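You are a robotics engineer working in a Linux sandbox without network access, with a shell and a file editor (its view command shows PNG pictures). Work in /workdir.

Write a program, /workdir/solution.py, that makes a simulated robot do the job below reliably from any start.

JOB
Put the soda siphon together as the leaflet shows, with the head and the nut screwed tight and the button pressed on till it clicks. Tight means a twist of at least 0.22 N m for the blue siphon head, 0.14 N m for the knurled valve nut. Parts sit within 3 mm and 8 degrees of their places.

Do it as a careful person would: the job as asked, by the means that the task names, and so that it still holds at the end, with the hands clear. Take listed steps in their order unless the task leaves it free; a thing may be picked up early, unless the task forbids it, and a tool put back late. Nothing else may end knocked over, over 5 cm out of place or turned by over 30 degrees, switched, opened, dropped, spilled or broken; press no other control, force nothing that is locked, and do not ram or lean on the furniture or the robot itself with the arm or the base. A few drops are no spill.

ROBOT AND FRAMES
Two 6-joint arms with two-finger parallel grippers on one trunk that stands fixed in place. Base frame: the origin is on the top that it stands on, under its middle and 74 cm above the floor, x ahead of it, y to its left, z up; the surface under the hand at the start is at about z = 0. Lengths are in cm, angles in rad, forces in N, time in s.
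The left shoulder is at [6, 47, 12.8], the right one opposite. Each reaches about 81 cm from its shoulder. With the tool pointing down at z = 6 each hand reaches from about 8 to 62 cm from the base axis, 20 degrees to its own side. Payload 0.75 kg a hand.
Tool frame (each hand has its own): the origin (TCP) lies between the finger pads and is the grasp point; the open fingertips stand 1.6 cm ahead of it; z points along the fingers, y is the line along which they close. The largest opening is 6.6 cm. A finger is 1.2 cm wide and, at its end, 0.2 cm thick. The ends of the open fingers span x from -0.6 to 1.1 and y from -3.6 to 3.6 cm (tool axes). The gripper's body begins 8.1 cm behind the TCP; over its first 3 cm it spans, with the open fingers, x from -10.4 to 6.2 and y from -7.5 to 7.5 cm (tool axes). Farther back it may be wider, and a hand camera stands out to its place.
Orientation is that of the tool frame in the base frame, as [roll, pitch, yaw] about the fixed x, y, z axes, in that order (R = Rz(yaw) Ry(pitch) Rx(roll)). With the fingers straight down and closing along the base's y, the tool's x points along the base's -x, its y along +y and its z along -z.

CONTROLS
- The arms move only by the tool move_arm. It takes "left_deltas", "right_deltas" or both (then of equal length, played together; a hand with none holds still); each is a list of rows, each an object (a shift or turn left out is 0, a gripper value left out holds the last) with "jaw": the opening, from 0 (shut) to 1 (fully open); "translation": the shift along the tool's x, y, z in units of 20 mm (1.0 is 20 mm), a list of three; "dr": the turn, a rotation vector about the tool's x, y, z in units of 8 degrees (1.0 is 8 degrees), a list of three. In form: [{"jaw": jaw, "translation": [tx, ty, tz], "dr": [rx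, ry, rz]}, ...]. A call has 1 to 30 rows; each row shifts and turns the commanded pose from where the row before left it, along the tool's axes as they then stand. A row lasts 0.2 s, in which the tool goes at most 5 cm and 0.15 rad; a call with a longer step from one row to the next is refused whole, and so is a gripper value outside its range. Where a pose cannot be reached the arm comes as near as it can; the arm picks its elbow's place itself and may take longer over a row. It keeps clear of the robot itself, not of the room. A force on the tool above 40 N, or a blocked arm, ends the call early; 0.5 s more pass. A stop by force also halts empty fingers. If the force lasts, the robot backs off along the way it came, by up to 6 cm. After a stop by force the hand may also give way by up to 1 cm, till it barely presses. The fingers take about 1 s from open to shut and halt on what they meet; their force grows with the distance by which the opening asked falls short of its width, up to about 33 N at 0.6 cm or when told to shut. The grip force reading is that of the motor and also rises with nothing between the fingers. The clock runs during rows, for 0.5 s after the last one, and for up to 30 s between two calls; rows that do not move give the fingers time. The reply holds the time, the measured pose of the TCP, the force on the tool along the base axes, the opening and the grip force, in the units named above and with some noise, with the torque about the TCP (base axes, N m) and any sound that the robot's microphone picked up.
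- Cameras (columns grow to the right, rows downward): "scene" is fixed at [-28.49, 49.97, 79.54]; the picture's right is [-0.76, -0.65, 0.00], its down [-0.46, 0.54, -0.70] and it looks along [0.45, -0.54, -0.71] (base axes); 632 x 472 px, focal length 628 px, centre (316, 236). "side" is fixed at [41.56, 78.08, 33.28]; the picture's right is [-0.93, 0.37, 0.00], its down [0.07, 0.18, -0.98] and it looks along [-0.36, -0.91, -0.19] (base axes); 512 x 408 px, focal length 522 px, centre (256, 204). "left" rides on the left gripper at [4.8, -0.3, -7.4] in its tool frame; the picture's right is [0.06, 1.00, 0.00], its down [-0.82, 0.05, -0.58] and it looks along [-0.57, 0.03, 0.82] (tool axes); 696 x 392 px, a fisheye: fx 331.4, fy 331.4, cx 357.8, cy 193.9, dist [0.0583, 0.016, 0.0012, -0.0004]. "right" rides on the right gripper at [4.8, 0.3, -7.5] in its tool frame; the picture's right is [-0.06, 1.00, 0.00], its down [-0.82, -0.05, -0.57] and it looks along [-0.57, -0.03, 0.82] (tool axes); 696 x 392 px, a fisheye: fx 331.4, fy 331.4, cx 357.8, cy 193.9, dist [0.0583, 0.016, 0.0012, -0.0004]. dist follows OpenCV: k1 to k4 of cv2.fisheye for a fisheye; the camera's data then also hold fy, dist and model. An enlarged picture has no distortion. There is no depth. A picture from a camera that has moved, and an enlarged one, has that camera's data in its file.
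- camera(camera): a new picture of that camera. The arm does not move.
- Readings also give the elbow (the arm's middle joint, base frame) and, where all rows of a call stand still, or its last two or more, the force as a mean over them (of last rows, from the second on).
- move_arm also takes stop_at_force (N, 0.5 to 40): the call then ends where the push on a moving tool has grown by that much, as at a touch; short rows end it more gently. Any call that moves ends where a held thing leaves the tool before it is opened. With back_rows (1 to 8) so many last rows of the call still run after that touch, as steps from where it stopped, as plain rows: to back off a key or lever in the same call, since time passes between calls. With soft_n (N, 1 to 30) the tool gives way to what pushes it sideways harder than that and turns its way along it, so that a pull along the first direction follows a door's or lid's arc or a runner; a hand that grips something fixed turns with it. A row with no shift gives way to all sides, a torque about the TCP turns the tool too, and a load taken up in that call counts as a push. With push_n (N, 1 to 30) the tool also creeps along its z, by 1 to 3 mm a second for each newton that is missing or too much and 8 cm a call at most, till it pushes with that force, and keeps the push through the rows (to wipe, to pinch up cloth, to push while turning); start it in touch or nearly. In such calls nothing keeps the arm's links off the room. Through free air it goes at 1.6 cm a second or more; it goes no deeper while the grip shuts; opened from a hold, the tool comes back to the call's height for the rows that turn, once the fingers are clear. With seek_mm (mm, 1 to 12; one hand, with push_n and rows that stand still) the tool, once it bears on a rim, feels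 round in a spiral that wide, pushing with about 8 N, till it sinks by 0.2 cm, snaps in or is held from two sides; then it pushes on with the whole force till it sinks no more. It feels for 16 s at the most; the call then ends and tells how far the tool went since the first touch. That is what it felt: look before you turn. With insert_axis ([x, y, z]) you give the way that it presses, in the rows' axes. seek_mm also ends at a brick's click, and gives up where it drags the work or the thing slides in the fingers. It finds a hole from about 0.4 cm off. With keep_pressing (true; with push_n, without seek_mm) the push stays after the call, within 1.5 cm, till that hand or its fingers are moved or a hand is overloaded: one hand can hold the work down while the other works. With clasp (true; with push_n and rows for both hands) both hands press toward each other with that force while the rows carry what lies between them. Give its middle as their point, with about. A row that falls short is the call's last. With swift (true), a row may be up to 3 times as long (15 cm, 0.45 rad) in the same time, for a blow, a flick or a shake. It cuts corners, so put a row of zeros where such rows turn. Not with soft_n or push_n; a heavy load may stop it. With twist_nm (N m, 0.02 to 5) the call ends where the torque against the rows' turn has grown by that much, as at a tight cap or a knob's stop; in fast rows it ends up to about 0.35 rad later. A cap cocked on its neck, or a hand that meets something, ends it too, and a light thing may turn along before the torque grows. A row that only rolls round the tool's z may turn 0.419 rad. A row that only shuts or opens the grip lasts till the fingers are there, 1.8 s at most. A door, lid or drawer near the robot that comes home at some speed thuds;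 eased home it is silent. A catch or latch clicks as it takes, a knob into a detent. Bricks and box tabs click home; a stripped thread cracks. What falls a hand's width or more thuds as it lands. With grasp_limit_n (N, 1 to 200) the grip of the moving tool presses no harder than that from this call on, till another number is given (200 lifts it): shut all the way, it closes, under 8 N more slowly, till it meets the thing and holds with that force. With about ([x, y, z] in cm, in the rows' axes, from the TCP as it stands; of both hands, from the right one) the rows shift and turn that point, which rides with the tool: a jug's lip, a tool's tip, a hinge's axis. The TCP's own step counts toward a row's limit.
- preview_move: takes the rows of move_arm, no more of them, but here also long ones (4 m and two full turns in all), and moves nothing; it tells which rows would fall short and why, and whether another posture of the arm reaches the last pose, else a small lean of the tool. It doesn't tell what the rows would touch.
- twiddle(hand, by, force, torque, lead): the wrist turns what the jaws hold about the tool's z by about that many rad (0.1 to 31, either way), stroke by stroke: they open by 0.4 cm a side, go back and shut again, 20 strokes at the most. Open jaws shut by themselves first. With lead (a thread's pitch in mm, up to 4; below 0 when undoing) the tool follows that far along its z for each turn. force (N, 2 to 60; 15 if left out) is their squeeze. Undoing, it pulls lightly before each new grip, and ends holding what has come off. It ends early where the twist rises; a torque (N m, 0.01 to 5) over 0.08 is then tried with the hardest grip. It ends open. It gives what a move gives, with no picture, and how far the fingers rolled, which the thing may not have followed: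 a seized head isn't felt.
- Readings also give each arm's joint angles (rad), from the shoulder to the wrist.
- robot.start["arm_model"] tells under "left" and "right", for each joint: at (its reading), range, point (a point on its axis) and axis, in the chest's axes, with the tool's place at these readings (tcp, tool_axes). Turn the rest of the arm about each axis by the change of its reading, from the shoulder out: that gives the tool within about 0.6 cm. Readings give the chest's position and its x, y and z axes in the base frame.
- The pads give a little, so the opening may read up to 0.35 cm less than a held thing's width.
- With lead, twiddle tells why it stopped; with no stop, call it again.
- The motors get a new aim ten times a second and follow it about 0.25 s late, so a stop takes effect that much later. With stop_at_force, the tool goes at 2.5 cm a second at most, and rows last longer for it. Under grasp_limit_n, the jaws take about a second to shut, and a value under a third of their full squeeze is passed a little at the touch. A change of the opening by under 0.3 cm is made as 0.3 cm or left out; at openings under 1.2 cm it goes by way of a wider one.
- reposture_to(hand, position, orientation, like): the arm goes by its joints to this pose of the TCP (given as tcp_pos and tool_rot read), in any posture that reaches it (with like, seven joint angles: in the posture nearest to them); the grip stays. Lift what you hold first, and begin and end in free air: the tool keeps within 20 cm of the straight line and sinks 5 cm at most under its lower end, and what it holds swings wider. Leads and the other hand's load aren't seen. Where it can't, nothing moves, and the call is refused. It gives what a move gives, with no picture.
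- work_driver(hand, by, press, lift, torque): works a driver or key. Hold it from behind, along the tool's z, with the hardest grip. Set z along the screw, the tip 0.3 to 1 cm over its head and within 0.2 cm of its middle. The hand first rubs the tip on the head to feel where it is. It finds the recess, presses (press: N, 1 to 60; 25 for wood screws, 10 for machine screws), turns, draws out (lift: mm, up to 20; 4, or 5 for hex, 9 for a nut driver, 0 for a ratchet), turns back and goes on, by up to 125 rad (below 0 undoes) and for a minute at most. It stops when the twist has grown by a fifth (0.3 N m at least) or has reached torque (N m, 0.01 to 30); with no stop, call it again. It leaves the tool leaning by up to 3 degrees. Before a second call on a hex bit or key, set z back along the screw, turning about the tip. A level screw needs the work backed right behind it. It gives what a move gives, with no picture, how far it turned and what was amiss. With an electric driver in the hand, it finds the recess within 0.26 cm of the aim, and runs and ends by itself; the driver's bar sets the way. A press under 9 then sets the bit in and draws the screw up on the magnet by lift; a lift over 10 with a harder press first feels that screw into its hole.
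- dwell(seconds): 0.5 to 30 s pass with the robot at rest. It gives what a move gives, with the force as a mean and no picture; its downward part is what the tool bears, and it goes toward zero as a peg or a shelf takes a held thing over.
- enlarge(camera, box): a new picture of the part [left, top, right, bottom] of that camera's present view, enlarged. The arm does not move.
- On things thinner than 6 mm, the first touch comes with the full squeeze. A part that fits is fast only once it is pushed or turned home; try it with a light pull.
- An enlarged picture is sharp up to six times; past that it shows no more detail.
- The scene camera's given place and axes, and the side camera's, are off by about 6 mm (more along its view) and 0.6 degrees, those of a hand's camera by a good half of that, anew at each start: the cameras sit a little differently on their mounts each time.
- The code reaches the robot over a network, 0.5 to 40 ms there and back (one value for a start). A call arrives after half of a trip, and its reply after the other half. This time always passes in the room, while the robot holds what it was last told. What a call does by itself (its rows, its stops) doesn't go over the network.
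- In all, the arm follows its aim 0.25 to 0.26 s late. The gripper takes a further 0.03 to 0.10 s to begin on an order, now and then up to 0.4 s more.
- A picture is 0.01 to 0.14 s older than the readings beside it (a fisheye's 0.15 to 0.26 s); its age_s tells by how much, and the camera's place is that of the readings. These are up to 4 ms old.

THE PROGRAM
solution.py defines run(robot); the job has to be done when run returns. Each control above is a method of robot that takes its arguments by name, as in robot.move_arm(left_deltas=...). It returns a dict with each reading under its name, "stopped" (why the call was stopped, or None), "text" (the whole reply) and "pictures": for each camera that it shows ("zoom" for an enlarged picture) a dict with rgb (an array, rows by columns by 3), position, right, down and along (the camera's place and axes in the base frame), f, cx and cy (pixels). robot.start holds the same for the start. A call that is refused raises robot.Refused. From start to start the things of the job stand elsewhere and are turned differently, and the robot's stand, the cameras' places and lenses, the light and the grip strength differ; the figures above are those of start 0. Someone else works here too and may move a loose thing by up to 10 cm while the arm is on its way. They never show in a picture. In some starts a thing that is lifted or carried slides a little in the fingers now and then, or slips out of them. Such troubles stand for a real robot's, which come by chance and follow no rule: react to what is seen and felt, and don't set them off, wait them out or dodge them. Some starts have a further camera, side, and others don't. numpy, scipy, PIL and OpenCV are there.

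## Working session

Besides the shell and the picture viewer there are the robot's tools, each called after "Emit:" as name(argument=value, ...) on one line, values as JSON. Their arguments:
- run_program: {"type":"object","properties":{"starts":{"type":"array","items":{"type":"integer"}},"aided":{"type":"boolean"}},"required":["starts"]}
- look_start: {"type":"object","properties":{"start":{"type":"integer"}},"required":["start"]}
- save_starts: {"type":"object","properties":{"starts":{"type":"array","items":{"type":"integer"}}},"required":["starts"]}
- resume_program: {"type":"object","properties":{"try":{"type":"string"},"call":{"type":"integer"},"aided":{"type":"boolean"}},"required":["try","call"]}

Start 0 reads:
time_s: 0.0
left_tcp_pos: [31.11, 17.03, 27.82]
left_tool_rot: [3.131, -0.007, 3.14]
left_force: [-0.4, -0.3, 0.4]
left_moment: [0.02, 0.03, -0.04]
left_opening: 6.6
left_gripper_force: 0.0
left_joint angles: [0.874, 0.136, 0.0, 1.232, -0.002, 1.785, 0.873]
left_elbow: [12.41, 39.41, 41.7]
right_tcp_pos: [33.11, -12.58, 27.72]
right_tool_rot: [-3.133, -0.009, -3.138]
right_force: [-0.6, -0.2, -0.2]
right_moment: [0.01, 0.03, -0.01]
right_opening: 6.6
right_gripper_force: 0.0
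right_joint angles: [0.902, 0.326, 0.0, 0.96, 0.003, 1.868, 0.899]
right_elbow: [15.5, -34.98, 39.29]
chest position: [-0.0, -0.01, 12.78]
chest axes: [[1.0, -0.0002, 0.0], [0.0002, 1.0, 0.0], [0.0, 0.0, 1.0]]
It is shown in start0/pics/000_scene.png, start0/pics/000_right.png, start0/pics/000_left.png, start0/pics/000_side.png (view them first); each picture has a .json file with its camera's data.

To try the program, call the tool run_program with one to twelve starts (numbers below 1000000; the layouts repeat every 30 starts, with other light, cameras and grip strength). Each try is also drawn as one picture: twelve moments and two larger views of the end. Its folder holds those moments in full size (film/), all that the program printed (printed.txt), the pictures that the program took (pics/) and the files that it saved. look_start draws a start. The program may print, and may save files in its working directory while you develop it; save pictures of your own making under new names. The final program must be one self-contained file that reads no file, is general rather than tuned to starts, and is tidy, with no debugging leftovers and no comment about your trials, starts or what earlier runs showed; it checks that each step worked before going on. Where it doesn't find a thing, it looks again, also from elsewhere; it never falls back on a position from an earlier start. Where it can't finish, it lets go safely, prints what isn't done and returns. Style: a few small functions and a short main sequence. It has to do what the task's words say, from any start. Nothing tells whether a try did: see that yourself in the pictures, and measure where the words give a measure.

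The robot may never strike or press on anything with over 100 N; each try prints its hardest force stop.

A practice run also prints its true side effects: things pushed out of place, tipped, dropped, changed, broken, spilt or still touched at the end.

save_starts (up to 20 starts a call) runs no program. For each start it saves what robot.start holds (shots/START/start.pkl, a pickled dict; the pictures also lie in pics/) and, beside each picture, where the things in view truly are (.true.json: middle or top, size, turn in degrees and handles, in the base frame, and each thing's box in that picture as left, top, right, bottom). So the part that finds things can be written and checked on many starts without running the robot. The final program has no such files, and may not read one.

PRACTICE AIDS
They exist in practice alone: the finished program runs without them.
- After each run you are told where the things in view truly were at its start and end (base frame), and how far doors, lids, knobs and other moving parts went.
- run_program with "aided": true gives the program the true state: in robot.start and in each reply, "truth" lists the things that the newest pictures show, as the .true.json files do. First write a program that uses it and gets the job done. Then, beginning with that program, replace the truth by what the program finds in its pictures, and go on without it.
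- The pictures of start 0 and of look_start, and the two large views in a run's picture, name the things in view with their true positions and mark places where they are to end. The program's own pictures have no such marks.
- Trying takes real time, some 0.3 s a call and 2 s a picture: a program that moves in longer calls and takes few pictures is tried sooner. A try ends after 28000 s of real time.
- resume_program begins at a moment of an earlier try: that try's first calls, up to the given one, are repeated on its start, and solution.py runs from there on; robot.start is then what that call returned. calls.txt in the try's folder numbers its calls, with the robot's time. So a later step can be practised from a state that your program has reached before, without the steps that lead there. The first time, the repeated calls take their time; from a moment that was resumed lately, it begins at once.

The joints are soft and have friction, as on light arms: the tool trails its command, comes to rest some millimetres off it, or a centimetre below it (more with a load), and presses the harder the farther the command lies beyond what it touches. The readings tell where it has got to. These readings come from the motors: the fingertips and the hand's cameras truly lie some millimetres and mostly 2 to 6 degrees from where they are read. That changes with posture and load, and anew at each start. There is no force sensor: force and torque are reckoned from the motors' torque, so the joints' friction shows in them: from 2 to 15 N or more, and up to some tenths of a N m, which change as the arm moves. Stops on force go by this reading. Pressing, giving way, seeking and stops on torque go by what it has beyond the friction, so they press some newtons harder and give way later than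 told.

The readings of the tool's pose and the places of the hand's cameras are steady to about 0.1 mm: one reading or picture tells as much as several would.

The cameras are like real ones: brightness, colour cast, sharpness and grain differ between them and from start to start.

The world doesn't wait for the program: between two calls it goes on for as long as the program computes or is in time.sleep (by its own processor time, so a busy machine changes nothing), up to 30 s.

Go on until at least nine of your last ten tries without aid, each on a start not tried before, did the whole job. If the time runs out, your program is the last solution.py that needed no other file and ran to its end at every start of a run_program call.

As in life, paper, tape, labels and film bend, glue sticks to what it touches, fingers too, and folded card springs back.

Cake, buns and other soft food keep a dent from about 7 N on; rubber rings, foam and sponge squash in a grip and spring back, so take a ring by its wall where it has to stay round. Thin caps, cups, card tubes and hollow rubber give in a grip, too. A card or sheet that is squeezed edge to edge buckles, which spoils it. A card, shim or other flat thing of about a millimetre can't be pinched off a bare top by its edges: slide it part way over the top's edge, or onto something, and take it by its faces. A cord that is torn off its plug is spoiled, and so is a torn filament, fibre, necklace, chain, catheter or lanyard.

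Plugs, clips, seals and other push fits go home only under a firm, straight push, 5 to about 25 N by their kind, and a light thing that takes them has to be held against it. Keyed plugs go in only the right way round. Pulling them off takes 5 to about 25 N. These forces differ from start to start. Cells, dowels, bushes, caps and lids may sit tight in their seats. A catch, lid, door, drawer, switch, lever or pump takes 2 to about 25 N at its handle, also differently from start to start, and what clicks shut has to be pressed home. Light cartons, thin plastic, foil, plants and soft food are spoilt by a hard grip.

```bash
cd /workdir; ls -laR . | head -50; cat start0/pics/*.json; nproc; python3 -V
```

```text
.:
total 16
drwxr-xr-x  4 agent agent 4096 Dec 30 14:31 .
drwxr-xr-x 22 root  root  4096 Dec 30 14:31 ..
drwxr-xr-x  2 agent agent 4096 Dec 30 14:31 pics
drwxr-xr-x  3 agent agent 4096 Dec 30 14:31 start0

./pics:
total 8
drwxr-xr-x 2 agent agent 4096 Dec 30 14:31 .
drwxr-xr-x 4 agent agent 4096 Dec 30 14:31 ..

./start0:
total 12
drwxr-xr-x 3 agent agent 4096 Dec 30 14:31 .
drwxr-xr-x 4 agent agent 4096 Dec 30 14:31 ..
drwxr-xr-x 2 agent agent 4096 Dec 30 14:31 pics

./start0/pics:
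total 1300
drwxr-xr-x 2 agent agent   4096 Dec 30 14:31 .
drwxr-xr-x 3 agent agent   4096 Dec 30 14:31 ..
-rw-r--r-- 1 agent agent    269 Jan  1  1970 000_left.json
-rw-r--r-- 1 agent agent 296429 Jan  1  1970 000_left.png
-rw-r--r-- 1 agent agent    273 Jan  1  1970 000_right.json
-rw-r--r-- 1 agent agent 323721 Jan  1  1970 000_right.png
-rw-r--r-- 1 agent agent    196 Jan  1  1970 000_scene.json
-rw-r--r-- 1 agent agent 406075 Jan  1  1970 000_scene.png
-rw-r--r-- 1 agent agent    195 Jan  1  1970 000_side.json
-rw-r--r-- 1 agent agent 269986 Jan  1  1970 000_side.png
{"position": [26.4, 16.73, 35.24], "right": [-0.0595, 0.9982, 0.0085], "down": [0.8204, 0.0441, 0.5701], "along": [0.5687, 0.0409, -0.8216], "f": 331.4, "cx": 357.8, "cy": 193.9, "fy": 331.4, "dist": [0.0583, 0.016, 0.0012, -0.0004], "model": "fisheye", "age_s": 0.176}{"position": [28.39, -12.35, 35.19], "right": [0.0555, 0.9984, -0.0101], "down": [0.8224, -0.0399, 0.5674], "along": [0.5661, -0.0398, -0.8233], "f": 331.4, "cx": 357.8, "cy": 193.9, "fy": 331.4, "dist": [0.0583, 0.016, 0.0012, -0.0004], "model": "fisheye", "age_s": 0.212}{"position": [-28.49, 49.97, 79.54], "right": [-0.7642, -0.645, 0.0], "down": [-0.4596, 0.5446, -0.7016], "along": [0.4525, -0.5362, -0.7126], "f": 628.2, "cx": 316.0, "cy": 236.0, "age_s": 0.097}{"position": [41.56, 78.08, 33.28], "right": [-0.9307, 0.3658, 0.0], "down": [0.0692, 0.1761, -0.9819], "along": [-0.3592, -0.9139, -0.1892], "f": 521.8, "cx": 256.0, "cy": 204.0, "age_s": 0.109}2
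Python 3.13.15
```

View /workdir/start0/pics/000_scene.png

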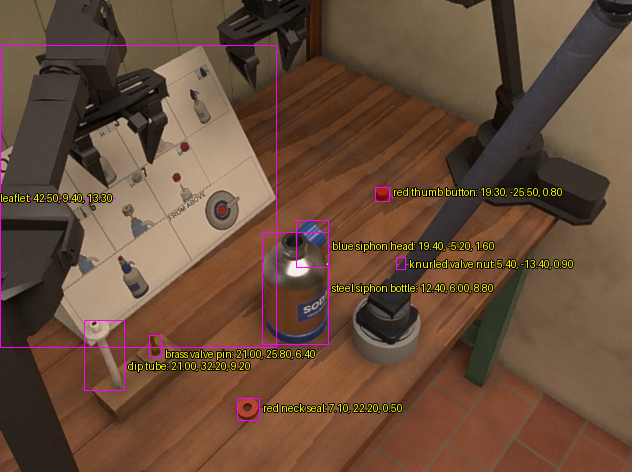

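View /workdir/start0/pics/000_right.png

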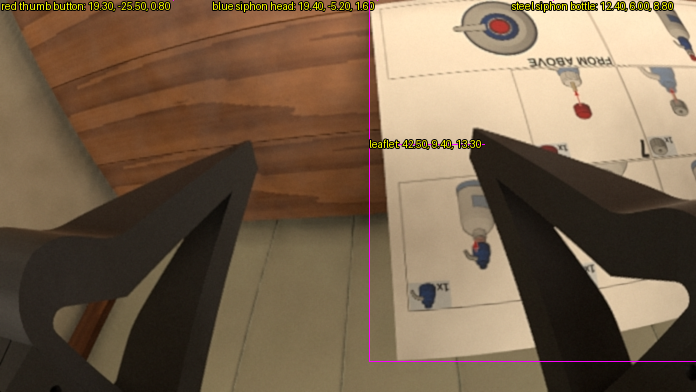

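View /workdir/start0/pics/000_left.png

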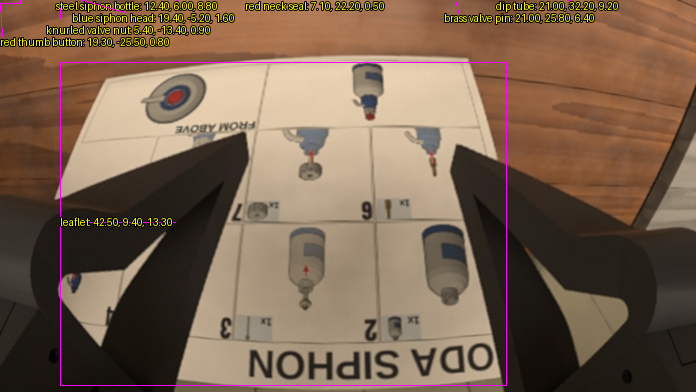

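View /workdir/start0/pics/000_side.png

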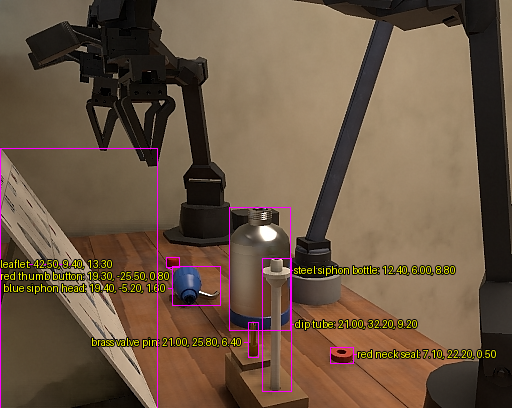

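Emit:
save_starts(starts=[0,1,2,3,4,5,6,7,8,9,10,11,12,13,14,15,16,17,18,19])

```text
shots/0: start.pkl, pics/000_scene.true.json, pics/000_right.true.json, pics/000_left.true.json, pics/000_side.true.json
shots/1: start.pkl, pics/000_scene.true.json, pics/000_right.true.json, pics/000_left.true.json, pics/000_side.true.json
shots/2: start.pkl, pics/000_scene.true.json, pics/000_right.true.json, pics/000_left.true.json, pics/000_side.true.json
shots/3: start.pkl, pics/000_scene.true.json, pics/000_right.true.json, pics/000_left.true.json, pics/000_side.true.json
shots/4: start.pkl, pics/000_scene.true.json, pics/000_right.true.json, pics/000_left.true.json, pics/000_side.true.json
shots/5: start.pkl, pics/000_scene.true.json, pics/000_right.true.json, pics/000_left.true.json, pics/000_side.true.json
shots/6: start.pkl, pics/000_scene.true.json, pics/000_right.true.json, pics/000_left.true.json, pics/000_side.true.json
shots/7: start.pkl, pics/000_scene.true.json, pics/000_right.true.json, pics/000_left.true.json, pics/000_side.true.json
shots/8: start.pkl, pics/000_scene.true.json, pics/000_right.true.json, pics/000_left.true.json, pics/000_side.true.json
shots/9: start.pkl, pics/000_scene.true.json, pics/000_right.true.json, pics/000_left.true.json, pics/000_side.true.json
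shots/10: start.pkl, pics/000_scene.true.json, pics/000_right.true.json, pics/000_left.true.json, pics/000_side.true.json
shots/11: start.pkl, pics/000_scene.true.json, pics/000_right.true.json, pics/000_left.true.json, pics/000_side.true.json
shots/12: start.pkl, pics/000_scene.true.json, pics/000_right.true.json, pics/000_left.true.json, pics/000_side.true.json
shots/13: start.pkl, pics/000_scene.true.json, pics/000_right.true.json, pics/000_left.true.json, pics/000_side.true.json
shots/14: start.pkl, pics/000_scene.true.json, pics/000_right.true.json, pics/000_left.true.json, pics/000_side.true.json
shots/15: start.pkl, pics/000_scene.true.json, pics/000_right.true.json, pics/000_left.true.json, pics/000_side.true.json
shots/16: start.pkl, pics/000_scene.true.json, pics/000_right.true.json, pics/000_left.true.json, pics/000_side.true.json
shots/17: start.pkl, pics/000_scene.true.json, pics/000_right.true.json, pics/000_left.true.json, pics/000_side.true.json
shots/18: start.pkl, pics/000_scene.true.json, pics/000_right.true.json, pics/000_left.true.json, pics/000_side.true.json
shots/19: start.pkl, pics/000_scene.true.json, pics/000_right.true.json, pics/000_left.true.json, pics/000_side.true.json
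```

```bash
cd /workdir; ls shots shots/0 shots/0/pics; cat shots/0/pics/*scene*.true.json; pip list 2>/dev/null; free -g
```

```text
shots:
0
1
10
11
12
13
14
15
16
17
18
19
2
3
4
5
6
7
8
9

shots/0:
pics
start.pkl

shots/0/pics:
000_left.json
000_left.png
000_left.true.json
000_right.json
000_right.png
000_right.true.json
000_scene.json
000_scene.png
000_scene.true.json
000_side.json
000_side.png
000_side.true.json
{"time_s": 0.0, "things": [{"name": "steel siphon bottle", "centre": [12.4, 6.0, 8.8], "size": [9.6, 9.4, 17.5], "yaw": -92.0, "tilt": 0, "foot_top_z": [0.0, 17.5], "box": [262, 232, 328, 344]}, {"name": "dip tube", "centre": [21.0, 32.2, 9.2], "size": [2.9, 2.9, 17.6], "yaw": -90.0, "tilt": 0, "foot_top_z": [0.4, 18.0], "box": [84, 320, 124, 390]}, {"name": "red neck seal", "centre": [7.1, 22.2, 0.5], "size": [3.0, 3.0, 0.9], "yaw": -30.0, "tilt": 0, "foot_top_z": [0.0, 0.9], "box": [237, 398, 259, 420]}, {"name": "brass valve pin", "centre": [21.0, 25.8, 6.4], "size": [1.1, 1.1, 4.7], "yaw": -90.0, "tilt": 0, "foot_top_z": [4.0, 8.7], "box": [149, 335, 161, 356]}, {"name": "blue siphon head", "centre": [19.4, -5.2, 1.6], "size": [8.4, 4.9, 6.6], "yaw": 176.0, "tilt": 105, "foot_top_z": [-2.8, 6.1], "box": [296, 220, 328, 267]}, {"name": "knurled valve nut", "centre": [5.4, -13.4, 0.9], "size": [3.2, 3.2, 1.7], "yaw": 58.0, "tilt": 0, "foot_top_z": [0.0, 1.7], "box": [396, 257, 405, 269]}, {"name": "red thumb button", "centre": [19.3, -25.5, 0.8], "size": [2.6, 2.6, 1.6], "yaw": 66.0, "tilt": 0, "foot_top_z": [0.0, 1.7], "box": [375, 187, 389, 201]}, {"name": "leaflet", "centre": [42.5, 9.4, 13.3], "size": [42.0, 19.3, 26.5], "yaw": -88.0, "tilt": 0, "foot_top_z": [0.0, 26.5], "box": [0, 45, 276, 347]}]}               total        used        free      shared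  buff/cache   available
Mem:               3           0           3           0           0           3
Swap:              0           0           0
```

Emit:
save_starts(starts=[20,21,22,23,24,25,26,27,28,29,30,31,32,33,34,35,36,37,38,39])

```text
shots/20: start.pkl, pics/000_scene.true.json, pics/000_right.true.json, pics/000_left.true.json, pics/000_side.true.json
shots/21: start.pkl, pics/000_scene.true.json, pics/000_right.true.json, pics/000_left.true.json, pics/000_side.true.json
shots/22: start.pkl, pics/000_scene.true.json, pics/000_right.true.json, pics/000_left.true.json, pics/000_side.true.json
shots/23: start.pkl, pics/000_scene.true.json, pics/000_right.true.json, pics/000_left.true.json, pics/000_side.true.json
shots/24: start.pkl, pics/000_scene.true.json, pics/000_right.true.json, pics/000_left.true.json, pics/000_side.true.json
shots/25: start.pkl, pics/000_scene.true.json, pics/000_right.true.json, pics/000_left.true.json, pics/000_side.true.json
shots/26: start.pkl, pics/000_scene.true.json, pics/000_right.true.json, pics/000_left.true.json, pics/000_side.true.json
shots/27: start.pkl, pics/000_scene.true.json, pics/000_right.true.json, pics/000_left.true.json, pics/000_side.true.json
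shots/28: start.pkl, pics/000_scene.true.json, pics/000_right.true.json, pics/000_left.true.json, pics/000_side.true.json
shots/29: start.pkl, pics/000_scene.true.json, pics/000_right.true.json, pics/000_left.true.json, pics/000_side.true.json
shots/30: start.pkl, pics/000_scene.true.json, pics/000_right.true.json, pics/000_left.true.json, pics/000_side.true.json
shots/31: start.pkl, pics/000_scene.true.json, pics/000_right.true.json, pics/000_left.true.json, pics/000_side.true.json
shots/32: start.pkl, pics/000_scene.true.json, pics/000_right.true.json, pics/000_left.true.json, pics/000_side.true.json
shots/33: start.pkl, pics/000_scene.true.json, pics/000_right.true.json, pics/000_left.true.json, pics/000_side.true.json
shots/34: start.pkl, pics/000_scene.true.json, pics/000_right.true.json, pics/000_left.true.json, pics/000_side.true.json
shots/35: start.pkl, pics/000_scene.true.json, pics/000_right.true.json, pics/000_left.true.json, pics/000_side.true.json
shots/36: start.pkl, pics/000_scene.true.json, pics/000_right.true.json, pics/000_left.true.json, pics/000_side.true.json
shots/37: start.pkl, pics/000_scene.true.json, pics/000_right.true.json, pics/000_left.true.json, pics/000_side.true.json
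shots/38: start.pkl, pics/000_scene.true.json, pics/000_right.true.json, pics/000_left.true.json, pics/000_side.true.json
shots/39: start.pkl, pics/000_scene.true.json, pics/000_right.true.json, pics/000_left.true.json, pics/000_side.true.json
```

```bash
cd /workdir; cat > t1.py <<'E'
import json,pickle,glob,numpy as np,cv2
for s in range(40):
    d=pickle.load(open(f'shots/{s}/start.pkl','rb'))
    th={}
    for f in glob.glob(f'shots/{s}/pics/*.true.json'):
        for t in json.load(open(f))['things']: th[t['name']]=t
    print(s,list(d['pictures']),d['left_tcp_pos'],d['right_tcp_pos'],d['pictures']['scene']['position'])
    print('   ',' | '.join(f"{k.split()[-1]} {v['centre']} y{v['yaw']:.0f} t{v['tilt']}" for k,v in sorted(th.items())))
d=pickle.load(open(f'shots/0/start.pkl','rb'))
for k,v in d.items():
    if k!='pictures': print(k,v)
print({k:{a:(b if a!='rgb' else b.shape) for a,b in v.items()} for k,v in d['pictures'].items()})
E
python3 t1.py
```

```text
0 ['scene', 'right', 'left', 'side'] [31.11, 17.03, 27.82] [33.11, -12.58, 27.72] [-28.49  49.97  79.54]
    head [19.4, -5.2, 1.6] y176 t105 | pin [21.0, 25.8, 6.4] y-90 t0 | tube [21.0, 32.2, 9.2] y-90 t0 | nut [5.4, -13.4, 0.9] y58 t0 | leaflet [42.5, 9.4, 13.3] y-88 t0 | seal [7.1, 22.2, 0.5] y-30 t0 | button [19.3, -25.5, 0.8] y66 t0 | bottle [12.4, 6.0, 8.8] y-92 t0
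1 ['scene', 'right', 'left', 'side'] [25.76, 33.01, 36.83] [30.05, -46.98, 32.6] [-39.98  51.93 123.98]
    head [4.8, 15.0, 1.6] y31 t105 | pin [21.0, 25.8, 6.4] y-90 t0 | tube [21.0, 32.2, 9.2] y-90 t0 | nut [18.3, -6.8, 0.9] y-116 t0 | seal [30.4, 10.8, 0.5] y-162 t0 | button [12.5, -7.3, 0.8] y-86 t0 | bottle [9.1, 28.7, 8.8] y86 t0
2 ['scene', 'right', 'left', 'side'] [31.15, 27.99, 30.3] [28.41, -5.74, 27.69] [ 83.4  -58.61 104.73]
    head [20.0, 10.2, 1.6] y9 t105 | pin [4.0, -20.8, 6.4] y90 t0 | tube [4.0, -27.2, 9.2] y90 t0 | nut [19.3, 20.6, 0.9] y25 t0 | seal [3.2, -7.7, 0.5] y-156 t0 | button [26.8, 20.7, 0.8] y-82 t0 | bottle [13.7, -2.3, 8.8] y-41 t0
3 ['scene', 'right', 'left', 'side'] [30.02, 47.03, 32.6] [27.7, -38.57, 37.66] [-36.15  72.31 121.56]
    head [1.1, -15.7, 1.6] y-147 t105 | pin [21.0, 15.8, 6.4] y-90 t0 | tube [21.0, 22.2, 9.2] y-90 t0 | nut [23.5, -37.7, 0.9] y35 t0 | seal [15.3, -1.7, 0.5] y-81 t0 | button [17.2, -32.4, 0.8] y-147 t0 | bottle [28.8, -1.1, 8.8] y11 t0
4 ['scene', 'right', 'left', 'side'] [27.37, 9.61, 27.78] [31.72, -15.76, 27.77] [-39.25  39.79  77.33]
    head [8.2, -27.7, 1.6] y131 t105 | pin [16.0, 15.8, 6.4] y-90 t0 | tube [16.0, 22.2, 9.2] y-90 t0 | nut [-1.8, -32.0, 0.9] y92 t0 | leaflet [43.5, 5.8, 13.3] y-88 t0 | seal [3.7, 9.8, 0.5] y-59 t0 | button [19.3, -15.8, 0.8] y110 t0 | bottle [25.4, 13.7, 8.8] y-96 t0
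5 ['scene', 'right', 'left', 'side'] [30.28, 37.16, 27.95] [30.06, -47.05, 32.58] [ 75.2  -53.78  81.94]
    head [15.7, -2.3, 1.6] y130 t105 | pin [9.0, -15.8, 6.4] y90 t0 | tube [9.0, -22.2, 9.2] y90 t0 | nut [11.7, 6.1, 0.9] y12 t0 | seal [21.8, -14.8, 0.5] y107 t0 | button [32.6, 25.7, 0.8] y175 t0 | bottle [19.3, 28.7, 8.8] y120 t0
6 ['scene', 'right', 'left', 'side'] [28.08, 7.34, 27.7] [29.62, -19.39, 27.84] [-21.49 -41.39  88.78]
    head [5.1, -30.7, 1.6] y-55 t105 | pin [21.0, 25.8, 6.4] y-90 t0 | tube [21.0, 32.2, 9.2] y-90 t0 | nut [15.7, -0.8, 0.9] y3 t0 | leaflet [49.9, 1.4, 13.3] y-92 t0 | seal [15.1, 4.5, 0.5] y116 t0 | button [14.8, -17.8, 0.8] y-6 t0 | bottle [27.7, 14.1, 8.8] y117 t0
7 ['scene', 'right', 'left', 'side'] [27.41, 9.56, 27.7] [32.77, -13.4, 27.77] [-27.68  49.26  74.34]
    head [25.9, -15.0, 1.6] y93 t105 | pin [21.0, 25.8, 6.4] y-90 t0 | tube [21.0, 32.2, 9.2] y-90 t0 | nut [3.0, -12.9, 0.9] y53 t0 | leaflet [45.1, -1.9, 13.3] y-86 t0 | seal [37.7, 24.3, 0.5] y114 t0 | button [21.1, -30.7, 0.8] y-64 t0 | bottle [15.4, 7.6, 8.8] y-5 t0
8 ['scene', 'right', 'left', 'side'] [36.44, 35.79, 27.84] [30.02, -47.0, 32.62] [-22.43  50.33  88.21]
    head [17.8, -19.2, 1.6] y-41 t105 | pin [21.0, 25.8, 6.4] y-90 t0 | tube [21.0, 32.2, 9.2] y-90 t0 | nut [32.5, -1.9, 0.9] y45 t0 | leaflet [47.6, 1.6, 13.3] y-89 t0 | seal [35.0, 26.5, 0.5] y-48 t0 | button [9.7, 3.4, 0.8] y-66 t0 | bottle [28.2, 10.4, 8.8] y70 t0
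9 ['scene', 'right', 'left', 'side'] [30.19, 44.76, 35.11] [30.06, -47.01, 32.66] [-16.58  53.53  96.  ]
    head [28.0, 9.5, 1.6] y-85 t105 | pin [21.0, 25.8, 6.4] y-90 t0 | tube [21.0, 32.2, 9.2] y-90 t0 | nut [18.6, 5.7, 0.9] y35 t0 | seal [21.5, 18.6, 0.5] y-153 t0 | button [15.7, -4.1, 0.8] y11 t0 | bottle [8.9, 10.2, 8.8] y88 t0
10 ['scene', 'right', 'left', 'side'] [30.05, 47.03, 32.58] [27.58, -43.14, 34.38] [-34.59 -57.57  79.92]
    head [15.9, -30.5, 1.6] y-61 t105 | pin [21.0, 15.8, 6.4] y-90 t0 | tube [21.0, 22.2, 9.2] y-90 t0 | nut [24.0, 0.0, 0.9] y-95 t0 | seal [10.7, 18.5, 0.5] y39 t0 | button [28.0, -14.3, 0.8] y72 t0 | bottle [10.3, -12.1, 8.8] y137 t0
11 ['scene', 'right', 'left', 'side'] [28.23, 6.61, 27.71] [27.19, -22.72, 33.82] [-34.76 -41.81  80.17]
    head [0.6, -23.7, 1.6] y172 t105 | pin [21.0, 25.8, 6.4] y-90 t0 | tube [21.0, 32.2, 9.2] y-90 t0 | nut [18.5, 8.0, 0.9] y-101 t0 | leaflet [45.1, 3.4, 13.3] y-90 t0 | seal [14.7, 31.1, 0.5] y-95 t0 | button [30.3, -16.9, 0.8] y56 t0 | bottle [21.8, -6.1, 8.8] y-165 t0
12 ['scene', 'right', 'left', 'side'] [24.8, 38.06, 32.28] [30.04, -47.0, 32.67] [-31.39  50.13  85.52]
    head [24.9, 14.4, 1.6] y96 t105 | pin [21.0, 25.8, 6.4] y-90 t0 | tube [21.0, 32.2, 9.2] y-90 t0 | nut [14.7, -14.6, 0.9] y-165 t0 | seal [2.3, 26.9, 0.5] y6 t0 | button [18.4, -8.3, 0.8] y-20 t0 | bottle [7.1, 14.7, 8.8] y134 t0
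13 ['scene', 'right', 'left', 'side'] [28.16, 6.99, 27.75] [31.66, -15.92, 27.76] [71.71 52.27 66.5 ]
    head [14.7, 10.1, 1.6] y-30 t105 | pin [14.0, -20.8, 6.4] y90 t0 | tube [14.0, -27.2, 9.2] y90 t0 | nut [4.0, 22.5, 0.9] y-144 t0 | seal [18.7, -13.6, 0.5] y-174 t0 | button [25.1, 25.3, 0.8] y96 t0 | bottle [30.0, -16.0, 8.8] y144 t0
14 ['scene', 'right', 'left', 'side'] [31.66, 15.95, 27.77] [33.23, -12.27, 27.7] [-27.37 -41.61  94.67]
    head [17.6, -15.2, 1.6] y-62 t105 | pin [21.0, 15.8, 6.4] y-90 t0 | tube [21.0, 22.2, 9.2] y-90 t0 | nut [17.6, -24.9, 0.9] y-122 t0 | leaflet [48.7, -13.3, 13.3] y-88 t0 | seal [12.9, 31.1, 0.5] y114 t0 | button [-0.2, -17.6, 0.8] y145 t0 | bottle [28.0, 5.7, 8.8] y123 t0
15 ['scene', 'right', 'left', 'side'] [29.14, 39.76, 35.49] [30.08, -46.99, 32.61] [-89.3   97.52 114.39]
    head [2.3, -10.2, 1.6] y138 t105 | pin [21.0, 25.8, 6.4] y-90 t0 | tube [21.0, 32.2, 9.2] y-90 t0 | nut [16.5, 10.2, 0.9] y81 t0 | seal [9.7, 11.8, 0.5] y87 t0 | button [21.8, 3.8, 0.8] y71 t0 | bottle [28.9, 21.1, 8.8] y-82 t0
16 ['scene', 'right', 'left', 'side'] [39.65, 46.93, 27.49] [29.83, -39.79, 27.98] [-66.72  83.74  96.93]
    head [7.5, -18.5, 1.6] y134 t105 | pin [16.0, 20.8, 6.4] y-90 t0 | tube [16.0, 27.2, 9.2] y-90 t0 | nut [10.1, -31.0, 0.9] y159 t0 | leaflet [38.2, 13.1, 13.3] y-87 t0 | seal [7.3, 7.9, 0.5] y112 t0 | button [2.3, -29.4, 0.8] y36 t0 | bottle [18.1, 3.5, 8.8] y-4 t0
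17 ['scene', 'right', 'left', 'side'] [28.84, 20.59, 27.82] [33.33, -11.92, 27.68] [-18.83  65.3   77.05]
    head [31.8, -6.0, 1.6] y19 t105 | pin [21.0, 15.8, 6.4] y-90 t0 | tube [21.0, 22.2, 9.2] y-90 t0 | nut [5.6, -7.2, 0.9] y128 t0 | leaflet [49.0, -18.1, 13.3] y-88 t0 | seal [0.9, 25.8, 0.5] y-36 t0 | button [18.9, -20.4, 0.8] y117 t0 | bottle [13.3, 4.7, 8.8] y42 t0
18 ['scene', 'right', 'left', 'side'] [28.66, 4.6, 27.67] [39.68, -46.93, 27.42] [  87.18 -113.01  126.84]
    head [22.3, 23.2, 1.6] y24 t105 | pin [4.0, -20.8, 6.4] y90 t0 | tube [4.0, -27.2, 9.2] y90 t0 | nut [24.5, -8.5, 0.9] y59 t0 | seal [10.4, 6.4, 0.5] y-7 t0 | button [12.1, 27.0, 0.8] y-118 t0 | bottle [15.3, -34.1, 8.8] y-105 t0
19 ['scene', 'right', 'left', 'side'] [33.34, 12.02, 27.71] [30.34, -18.29, 27.83] [ -7.46 -48.61  87.97]
    head [18.7, -13.6, 1.6] y-100 t105 | pin [16.0, 20.8, 6.4] y-90 t0 | tube [16.0, 27.2, 9.2] y-90 t0 | nut [-1.6, -32.1, 0.9] y-132 t0 | leaflet [41.7, 1.7, 13.3] y-87 t0 | seal [8.5, 4.4, 0.5] y105 t0 | button [4.3, -7.2, 0.8] y97 t0 | bottle [18.6, 4.4, 8.8] y-73 t0
20 ['scene', 'right', 'left', 'side'] [33.67, 30.44, 30.06] [30.05, -46.97, 32.6] [-30.31  57.74  79.46]
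    head [15.8, -7.7, 1.6] y-91 t105 | pin [16.0, 25.8, 6.4] y-90 t0 | tube [16.0, 32.2, 9.2] y-90 t0 | nut [27.2, 7.8, 0.9] y-137 t0 | leaflet [43.2, 5.2, 13.3] y-87 t0 | seal [0.1, 25.1, 0.5] y79 t0 | button [8.6, -20.5, 0.8] y118 t0 | bottle [15.8, 12.2, 8.8] y111 t0
21 ['scene', 'right', 'left', 'side'] [25.67, 33.09, 36.85] [30.02, -47.05, 32.62] [-41.01  52.87  80.38]
    head [15.1, -13.8, 1.6] y97 t105 | pin [16.0, 25.8, 6.4] y-90 t0 | tube [16.0, 32.2, 9.2] y-90 t0 | nut [23.1, 9.0, 0.9] y78 t0 | leaflet [44.8, 17.2, 13.3] y-89 t0 | seal [24.8, 2.3, 0.5] y12 t0 | button [7.3, -7.4, 0.8] y-132 t0 | bottle [0.7, 27.3, 8.8] y58 t0
22 ['scene', 'right', 'left', 'side'] [24.75, 38.07, 36.09] [30.03, -46.99, 32.62] [-38.1   38.73  80.46]
    head [11.9, 10.7, 1.6] y-149 t105 | pin [4.0, -20.8, 6.4] y90 t0 | tube [4.0, -27.2, 9.2] y90 t0 | nut [17.8, 38.1, 0.9] y13 t0 | seal [25.5, 1.4, 0.5] y152 t0 | button [20.7, 18.8, 0.8] y9 t0 | bottle [2.8, 27.5, 8.8] y-67 t0
23 ['scene', 'right', 'left', 'side'] [30.06, 47.04, 32.61] [24.96, -33.65, 36.08] [-43.13 -45.13  80.78]
    head [2.1, -31.5, 1.6] y-117 t105 | pin [21.0, 25.8, 6.4] y-90 t0 | tube [21.0, 32.2, 9.2] y-90 t0 | nut [22.3, 3.0, 0.9] y-141 t0 | seal [31.8, 20.5, 0.5] y54 t0 | button [11.4, -6.1, 0.8] y163 t0 | bottle [20.8, -16.0, 8.8] y-142 t0
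24 ['scene', 'right', 'left', 'side'] [27.77, 22.06, 31.84] [28.8, -3.54, 27.96] [-19.68 -37.53  85.56]
    head [10.8, -17.0, 1.6] y-72 t105 | pin [21.0, 25.8, 6.4] y-90 t0 | tube [21.0, 32.2, 9.2] y-90 t0 | nut [19.3, -6.0, 0.9] y-78 t0 | leaflet [47.3, 14.2, 13.3] y-93 t0 | seal [24.5, 15.1, 0.5] y-39 t0 | button [24.4, 2.0, 0.8] y141 t0 | bottle [13.4, 14.6, 8.8] y127 t0
25 ['scene', 'right', 'left', 'side'] [32.64, 41.27, 30.84] [30.05, -47.0, 32.61] [-26.64  51.34  90.41]
    head [22.2, 7.0, 1.6] y-113 t105 | pin [21.0, 25.8, 6.4] y-90 t0 | tube [21.0, 32.2, 9.2] y-90 t0 | nut [7.7, 8.5, 0.9] y-4 t0 | seal [5.8, 30.8, 0.5] y-61 t0 | button [11.1, -2.2, 0.8] y62 t0 | bottle [29.3, 31.5, 8.8] y-5 t0
26 ['scene', 'right', 'left', 'side'] [31.31, 16.65, 27.8] [27.98, -7.61, 27.77] [-55.45  66.88  96.67]
    head [8.9, -32.7, 1.6] y-92 t105 | pin [21.0, 15.8, 6.4] y-90 t0 | tube [21.0, 22.2, 9.2] y-90 t0 | nut [11.7, 8.4, 0.9] y-72 t0 | leaflet [45.1, -16.2, 13.3] y-79 t0 | seal [23.1, 3.9, 0.5] y-39 t0 | button [8.5, -13.3, 0.8] y82 t0 | bottle [7.3, 24.6, 8.8] y-90 t0
27 ['scene', 'right', 'left', 'side'] [30.04, 47.02, 32.6] [26.44, -38.2, 33.67] [-54.63 -50.82  68.23]
    head [20.1, -7.3, 1.6] y-175 t105 | pin [21.0, 15.8, 6.4] y-90 t0 | tube [21.0, 22.2, 9.2] y-90 t0 | nut [7.5, -9.2, 0.9] y-69 t0 | seal [3.9, 22.5, 0.5] y14 t0 | button [19.7, -20.8, 0.8] y-177 t0 | bottle [31.8, -33.9, 8.8] y-171 t0
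28 ['scene', 'right', 'left', 'side'] [30.05, 47.05, 32.57] [31.21, -27.94, 31.03] [-34.24 -39.76  82.93]
    head [27.2, 4.2, 1.6] y55 t105 | pin [21.0, 25.8, 6.4] y-90 t0 | tube [21.0, 32.2, 9.2] y-90 t0 | nut [12.1, -8.4, 0.9] y156 t0 | leaflet [48.4, 4.7, 13.3] y-84 t0 | seal [10.5, 12.7, 0.5] y-107 t0 | button [18.0, -7.0, 0.8] y110 t0 | bottle [1.0, -15.4, 8.8] y158 t0
29 ['scene', 'right', 'left', 'side'] [30.03, 47.04, 32.55] [30.4, -33.21, 33.62] [-58.65  81.49  99.25]
    head [16.1, -29.5, 1.6] y175 t105 | pin [16.0, 15.8, 6.4] y-90 t0 | tube [16.0, 22.2, 9.2] y-90 t0 | nut [-5.1, -24.1, 0.9] y78 t0 | leaflet [40.4, -3.3, 13.3] y-88 t0 | seal [11.5, -1.7, 0.5] y-146 t0 | button [24.0, -13.4, 0.8] y-89 t0 | bottle [10.2, -11.6, 8.8] y164 t0
30 ['scene', 'right', 'left', 'side'] [31.8, 15.75, 27.79] [32.35, -14.36, 27.75] [-28.22 -43.84  79.73]
    head [19.4, -5.2, 1.6] y176 t105 | pin [21.0, 25.8, 6.4] y-90 t0 | tube [21.0, 32.2, 9.2] y-90 t0 | nut [5.4, -13.4, 0.9] y58 t0 | leaflet [42.5, 9.4, 13.3] y-88 t0 | seal [7.1, 22.2, 0.5] y-30 t0 | button [19.3, -25.5, 0.8] y66 t0 | bottle [12.4, 6.0, 8.8] y-92 t0
31 ['scene', 'right', 'left', 'side'] [29.06, 44.41, 33.28] [30.04, -47.0, 32.6] [-16.58  55.89  95.85]
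    head [4.8, 15.0, 1.6] y31 t105 | pin [21.0, 25.8, 6.4] y-90 t0 | tube [21.0, 32.2, 9.2] y-90 t0 | nut [18.3, -6.8, 0.9] y-116 t0 | seal [30.4, 10.8, 0.5] y-162 t0 | button [12.5, -7.3, 0.8] y-86 t0 | bottle [9.1, 28.7, 8.8] y86 t0
32 ['scene', 'right', 'left', 'side'] [39.54, 35.4, 27.84] [28.99, -2.88, 25.97] [-21.04 -36.22  79.46]
    head [20.0, 10.2, 1.6] y9 t105 | pin [4.0, -20.8, 6.4] y90 t0 | tube [4.0, -27.2, 9.2] y90 t0 | nut [19.3, 20.6, 0.9] y25 t0 | seal [3.2, -7.7, 0.5] y-156 t0 | button [26.8, 20.7, 0.8] y-82 t0 | bottle [13.7, -2.3, 8.8] y-41 t0
33 ['scene', 'right', 'left', 'side'] [39.69, 47.05, 30.29] [32.9, -39.38, 30.82] [-46.01  70.02  67.57]
    head [1.1, -15.7, 1.6] y-147 t105 | pin [21.0, 15.8, 6.4] y-90 t0 | tube [21.0, 22.2, 9.2] y-90 t0 | nut [23.5, -37.7, 0.9] y35 t0 | leaflet [48.2, -5.9, 13.3] y-83 t0 | seal [15.3, -1.7, 0.5] y-81 t0 | button [17.2, -32.4, 0.8] y-147 t0 | bottle [28.8, -1.1, 8.8] y11 t0
34 ['scene', 'right', 'left', 'side'] [28.41, 6.0, 27.75] [30.55, -17.98, 30.76] [-32.47  58.25  62.69]
    head [8.2, -27.7, 1.6] y131 t105 | pin [16.0, 15.8, 6.4] y-90 t0 | tube [16.0, 22.2, 9.2] y-90 t0 | nut [-1.8, -32.0, 0.9] y92 t0 | leaflet [43.5, 5.8, 13.3] y-88 t0 | seal [3.7, 9.8, 0.5] y-59 t0 | button [19.3, -15.8, 0.8] y110 t0 | bottle [25.4, 13.7, 8.8] y-96 t0
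35 ['scene', 'right', 'left', 'side'] [29.84, 46.29, 30.52] [30.02, -47.02, 32.58] [ 67.35 -67.48  69.27]
    head [15.7, -2.3, 1.6] y130 t105 | pin [9.0, -15.8, 6.4] y90 t0 | tube [9.0, -22.2, 9.2] y90 t0 | nut [11.7, 6.1, 0.9] y12 t0 | seal [21.8, -14.8, 0.5] y107 t0 | button [32.6, 25.7, 0.8] y175 t0 | bottle [19.3, 28.7, 8.8] y120 t0
36 ['scene', 'right', 'left', 'side'] [28.34, 6.44, 27.72] [31.63, -15.91, 27.83] [-33.33  56.25  65.2 ]
    head [5.1, -30.7, 1.6] y-55 t105 | pin [21.0, 25.8, 6.4] y-90 t0 | tube [21.0, 32.2, 9.2] y-90 t0 | nut [15.7, -0.8, 0.9] y3 t0 | leaflet [49.9, 1.4, 13.3] y-92 t0 | seal [15.1, 4.5, 0.5] y116 t0 | button [14.8, -17.8, 0.8] y-6 t0 | bottle [27.7, 14.1, 8.8] y117 t0
37 ['scene', 'right', 'left', 'side'] [27.87, 8.11, 27.66] [29.97, -18.84, 27.85] [54.95 59.64 65.2 ]
    head [25.9, -15.0, 1.6] y93 t105 | pin [21.0, 25.8, 6.4] y-90 t0 | tube [21.0, 32.2, 9.2] y-90 t0 | nut [3.0, -12.9, 0.9] y53 t0 | leaflet [45.1, -1.9, 13.3] y-86 t0 | seal [37.7, 24.3, 0.5] y114 t0 | button [21.1, -30.7, 0.8] y-64 t0 | bottle [15.4, 7.6, 8.8] y-5 t0
38 ['scene', 'right', 'left', 'side'] [35.93, 28.91, 27.8] [29.0, -3.11, 26.7] [-11.4   47.26  88.61]
    head [17.8, -19.2, 1.6] y-41 t105 | pin [21.0, 25.8, 6.4] y-90 t0 | tube [21.0, 32.2, 9.2] y-90 t0 | nut [32.5, -1.9, 0.9] y45 t0 | leaflet [47.6, 1.6, 13.3] y-89 t0 | seal [35.0, 26.5, 0.5] y-48 t0 | button [9.7, 3.4, 0.8] y-66 t0 | bottle [28.2, 10.4, 8.8] y70 t0
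39 ['scene', 'right', 'left', 'side'] [33.94, 35.8, 27.92] [30.06, -47.01, 32.67] [-10.31  48.84  93.26]
    head [28.0, 9.5, 1.6] y-85 t105 | pin [21.0, 25.8, 6.4] y-90 t0 | tube [21.0, 32.2, 9.2] y-90 t0 | nut [18.6, 5.7, 0.9] y35 t0 | leaflet [45.7, 11.1, 13.3] y-88 t0 | seal [21.5, 18.6, 0.5] y-153 t0 | button [15.7, -4.1, 0.8] y11 t0 | bottle [8.9, 10.2, 8.8] y88 t0
stopped None
text time_s: 0.0
left_tcp_pos: [31.11, 17.03, 27.82]
left_tool_rot: [3.131, -0.007, 3.14]
left_force: [-0.4, -0.3, 0.4]
left_moment: [0.02, 0.03, -0.04]
left_opening: 6.6
left_gripper_force: 0.0
left_joint angles: [0.874, 0.136, 0.0, 1.232, -0.002, 1.785, 0.873]
left_elbow: [12.41, 39.41, 41.7]
right_tcp_pos: [33.11, -12.58, 27.72]
right_tool_rot: [-3.133, -0.009, -3.138]
right_force: [-0.6, -0.2, -0.2]
right_moment: [0.01, 0.03, -0.01]
right_opening: 6.6
right_gripper_force: 0.0
right_joint angles: [0.902, 0.326, 0.0, 0.96, 0.003, 1.868, 0.899]
right_elbow: [15.5, -34.98, 39.29]
chest position: [-0.0, -0.01, 12.78]
chest axes: [[1.0, -0.0002, 0.0], [0.0002, 1.0, 0.0], [0.0, 0.0, 1.0]]
time_s 0.0
left_tcp_pos [31.11, 17.03, 27.82]
left_tool_rot [3.131, -0.007, 3.14]
left_force [-0.4, -0.3, 0.4]
left_moment [0.02, 0.03, -0.04]
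left_opening 6.6
left_gripper_force 0.0
left_joint angles [0.874, 0.136, 0.0, 1.232, -0.002, 1.785, 0.873]
left_elbow [12.41, 39.41, 41.7]
right_tcp_pos [33.11, -12.58, 27.72]
right_tool_rot [-3.133, -0.009, -3.138]
right_force [-0.6, -0.2, -0.2]
right_moment [0.01, 0.03, -0.01]
right_opening 6.6
right_gripper_force 0.0
right_joint angles [0.902, 0.326, 0.0, 0.96, 0.003, 1.868, 0.899]
right_elbow [15.5, -34.98, 39.29]
chest position [-0.0, -0.01, 12.78]
chest axes [[1.0, -0.0002, 0.0], [0.0002, 1.0, 0.0], [0.0, 0.0, 1.0]]
arm_model {'left': {'at': [0.87406, 0.13579, 0.0, 1.23168, -0.00105, 1.78617, 0.87197], 'range': [[-3.05433, 3.05433], [-1.81514, 1.22173], [0.0, 0.0], [0.03491, 3.10669], [-3.05433, 3.05433], [-1.8326, 2.19911], [-3.05433, 3.05433]], 'point': [[6.0, 47.0, -4.8], [6.0, 47.0, 0.0], [6.0, 47.0, 0.0], [12.39, 39.36, 28.92], [24.96, 24.34, 32.96], [31.25, 16.83, 34.98], [31.17, 16.93, 24.5]], 'axis': [[0.0, 0.0, -1.0], [0.7669, 0.6417, 0.0], [0.0, 0.0, 0.0], [0.7669, 0.6417, 0.0], [-0.6285, 0.7512, -0.2019], [0.7668, 0.6419, 0.001], [0.007, -0.0098, 0.9999]], 'slides': [False, False, False, False, False, False, False], 'tcp': [31.12, 17.02, 15.01], 'tool_axes': [[-1.0, 0.001, 0.0062], [0.0011, 1.0, 0.0098], [-0.0062, 0.0098, -0.9999]]}, 'right': {'at': [0.90199, 0.3269, 0.0, 0.96045, 0.00314, 1.8668, 0.89832], 'range': [[-3.05433, 3.05433], [-1.81514, 1.22173], [0.0, 0.0], [0.03491, 3.10669], [-3.05433, 3.05433], [-1.8326, 2.19911], [-3.05433, 3.05433]], 'point': [[6.0, -47.0, -4.8], [6.0, -47.0, 0.0], [6.0, -47.0, 0.0], [15.47, -35.02, 26.5], [27.37, -19.95, 32.1], [33.33, -12.42, 34.9], [33.22, -12.5, 24.42]], 'axis': [[0.0, 0.0, 1.0], [-0.7846, 0.62, 0.0], [0.0, 0.0, 0.0], [-0.7846, 0.62, 0.0], [0.5953, 0.7533, 0.2798], [-0.7851, 0.6193, 0.0029], [-0.01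, -0.008, -0.9999]], 'slides': [False, False, False, False, False, False, False], 'tcp': [33.13, -12.58, 14.92], 'tool_axes': [[-1.0, -0.0038, 0.0093], [-0.0038, 1.0, -0.0079], [-0.0092, -0.008, -0.9999]]}}
{'scene': {'position': array([-28.49,  49.97,  79.54]), 'right': array([-0.7642, -0.645 ,  0.    ]), 'down': array([-0.4596,  0.5446, -0.7016]), 'along': array([ 0.4525, -0.5362, -0.7126]), 'f': 628.2, 'cx': 316.0, 'cy': 236.0, 'age_s': 0.097, 'rgb': (472, 632, 3)}, 'right': {'position': array([ 28.39, -12.35,  35.19]), 'right': array([ 0.0555,  0.9984, -0.0101]), 'down': array([ 0.8224, -0.0399,  0.5674]), 'along': array([ 0.5661, -0.0398, -0.8233]), 'f': 331.4, 'cx': 357.8, 'cy': 193.9, 'fy': 331.4, 'dist': array([ 0.0583,  0.016 ,  0.0012, -0.0004]), 'model': 'fisheye', 'age_s': 0.212, 'rgb': (392, 696, 3)}, 'left': {'position': array([26.4 , 16.73, 35.24]), 'right': array([-0.0595,  0.9982,  0.0085]), 'down': array([0.8204, 0.0441, 0.5701]), 'along': array([ 0.5687,  0.0409, -0.8216]), 'f': 331.4, 'cx': 357.8, 'cy': 193.9, 'fy': 331.4, 'dist': array([ 0.0583,  0.016 ,  0.0012, -0.0004]), 'model': 'fisheye', 'age_s': 0.176, 'rgb': (392, 696, 3)}, 'side': {'position': array([41.56, 78.08, 33.28]), 'right': array([-0.9307,  0.3658,  0.    ]), 'down': array([ 0.0692,  0.1761, -0.9819]), 'along': array([-0.3592, -0.9139, -0.1892]), 'f': 521.8, 'cx': 256.0, 'cy': 204.0, 'age_s': 0.109, 'rgb': (408, 512, 3)}}
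```

```bash
cd /workdir; mkdir -p v; cat > t2.py <<'E'
import json,pickle,glob,numpy as np,cv2
def mont(ims,cols,w,h):
    rows=(len(ims)+cols-1)//cols
    M=np.zeros((rows*h,cols*w,3),np.uint8)
    for i,im in enumerate(ims):
        s=min(w/im.shape[1],h/im.shape[0]); im=cv2.resize(im,None,fx=s,fy=s,interpolation=cv2.INTER_AREA)
        M[i//cols*h:i//cols*h+im.shape[0],i%cols*w:i%cols*w+im.shape[1]]=im[:h,:w]
    return M
for k in range(4):
    ims=[]
    for s in range(k*9+1,k*9+10):
        d=pickle.load(open(f'shots/{s}/start.pkl','rb'))
        im=d['pictures']['scene']['rgb'][...,::-1].copy()
        cv2.putText(im,str(s),(5,25),0,0.9,(0,255,255),2)
        ims.append(im)
    cv2.imwrite(f'v/sc{k}.jpg',mont(ims,3,632,472))
E
python3 t2.py
```

```text
(no output)
```

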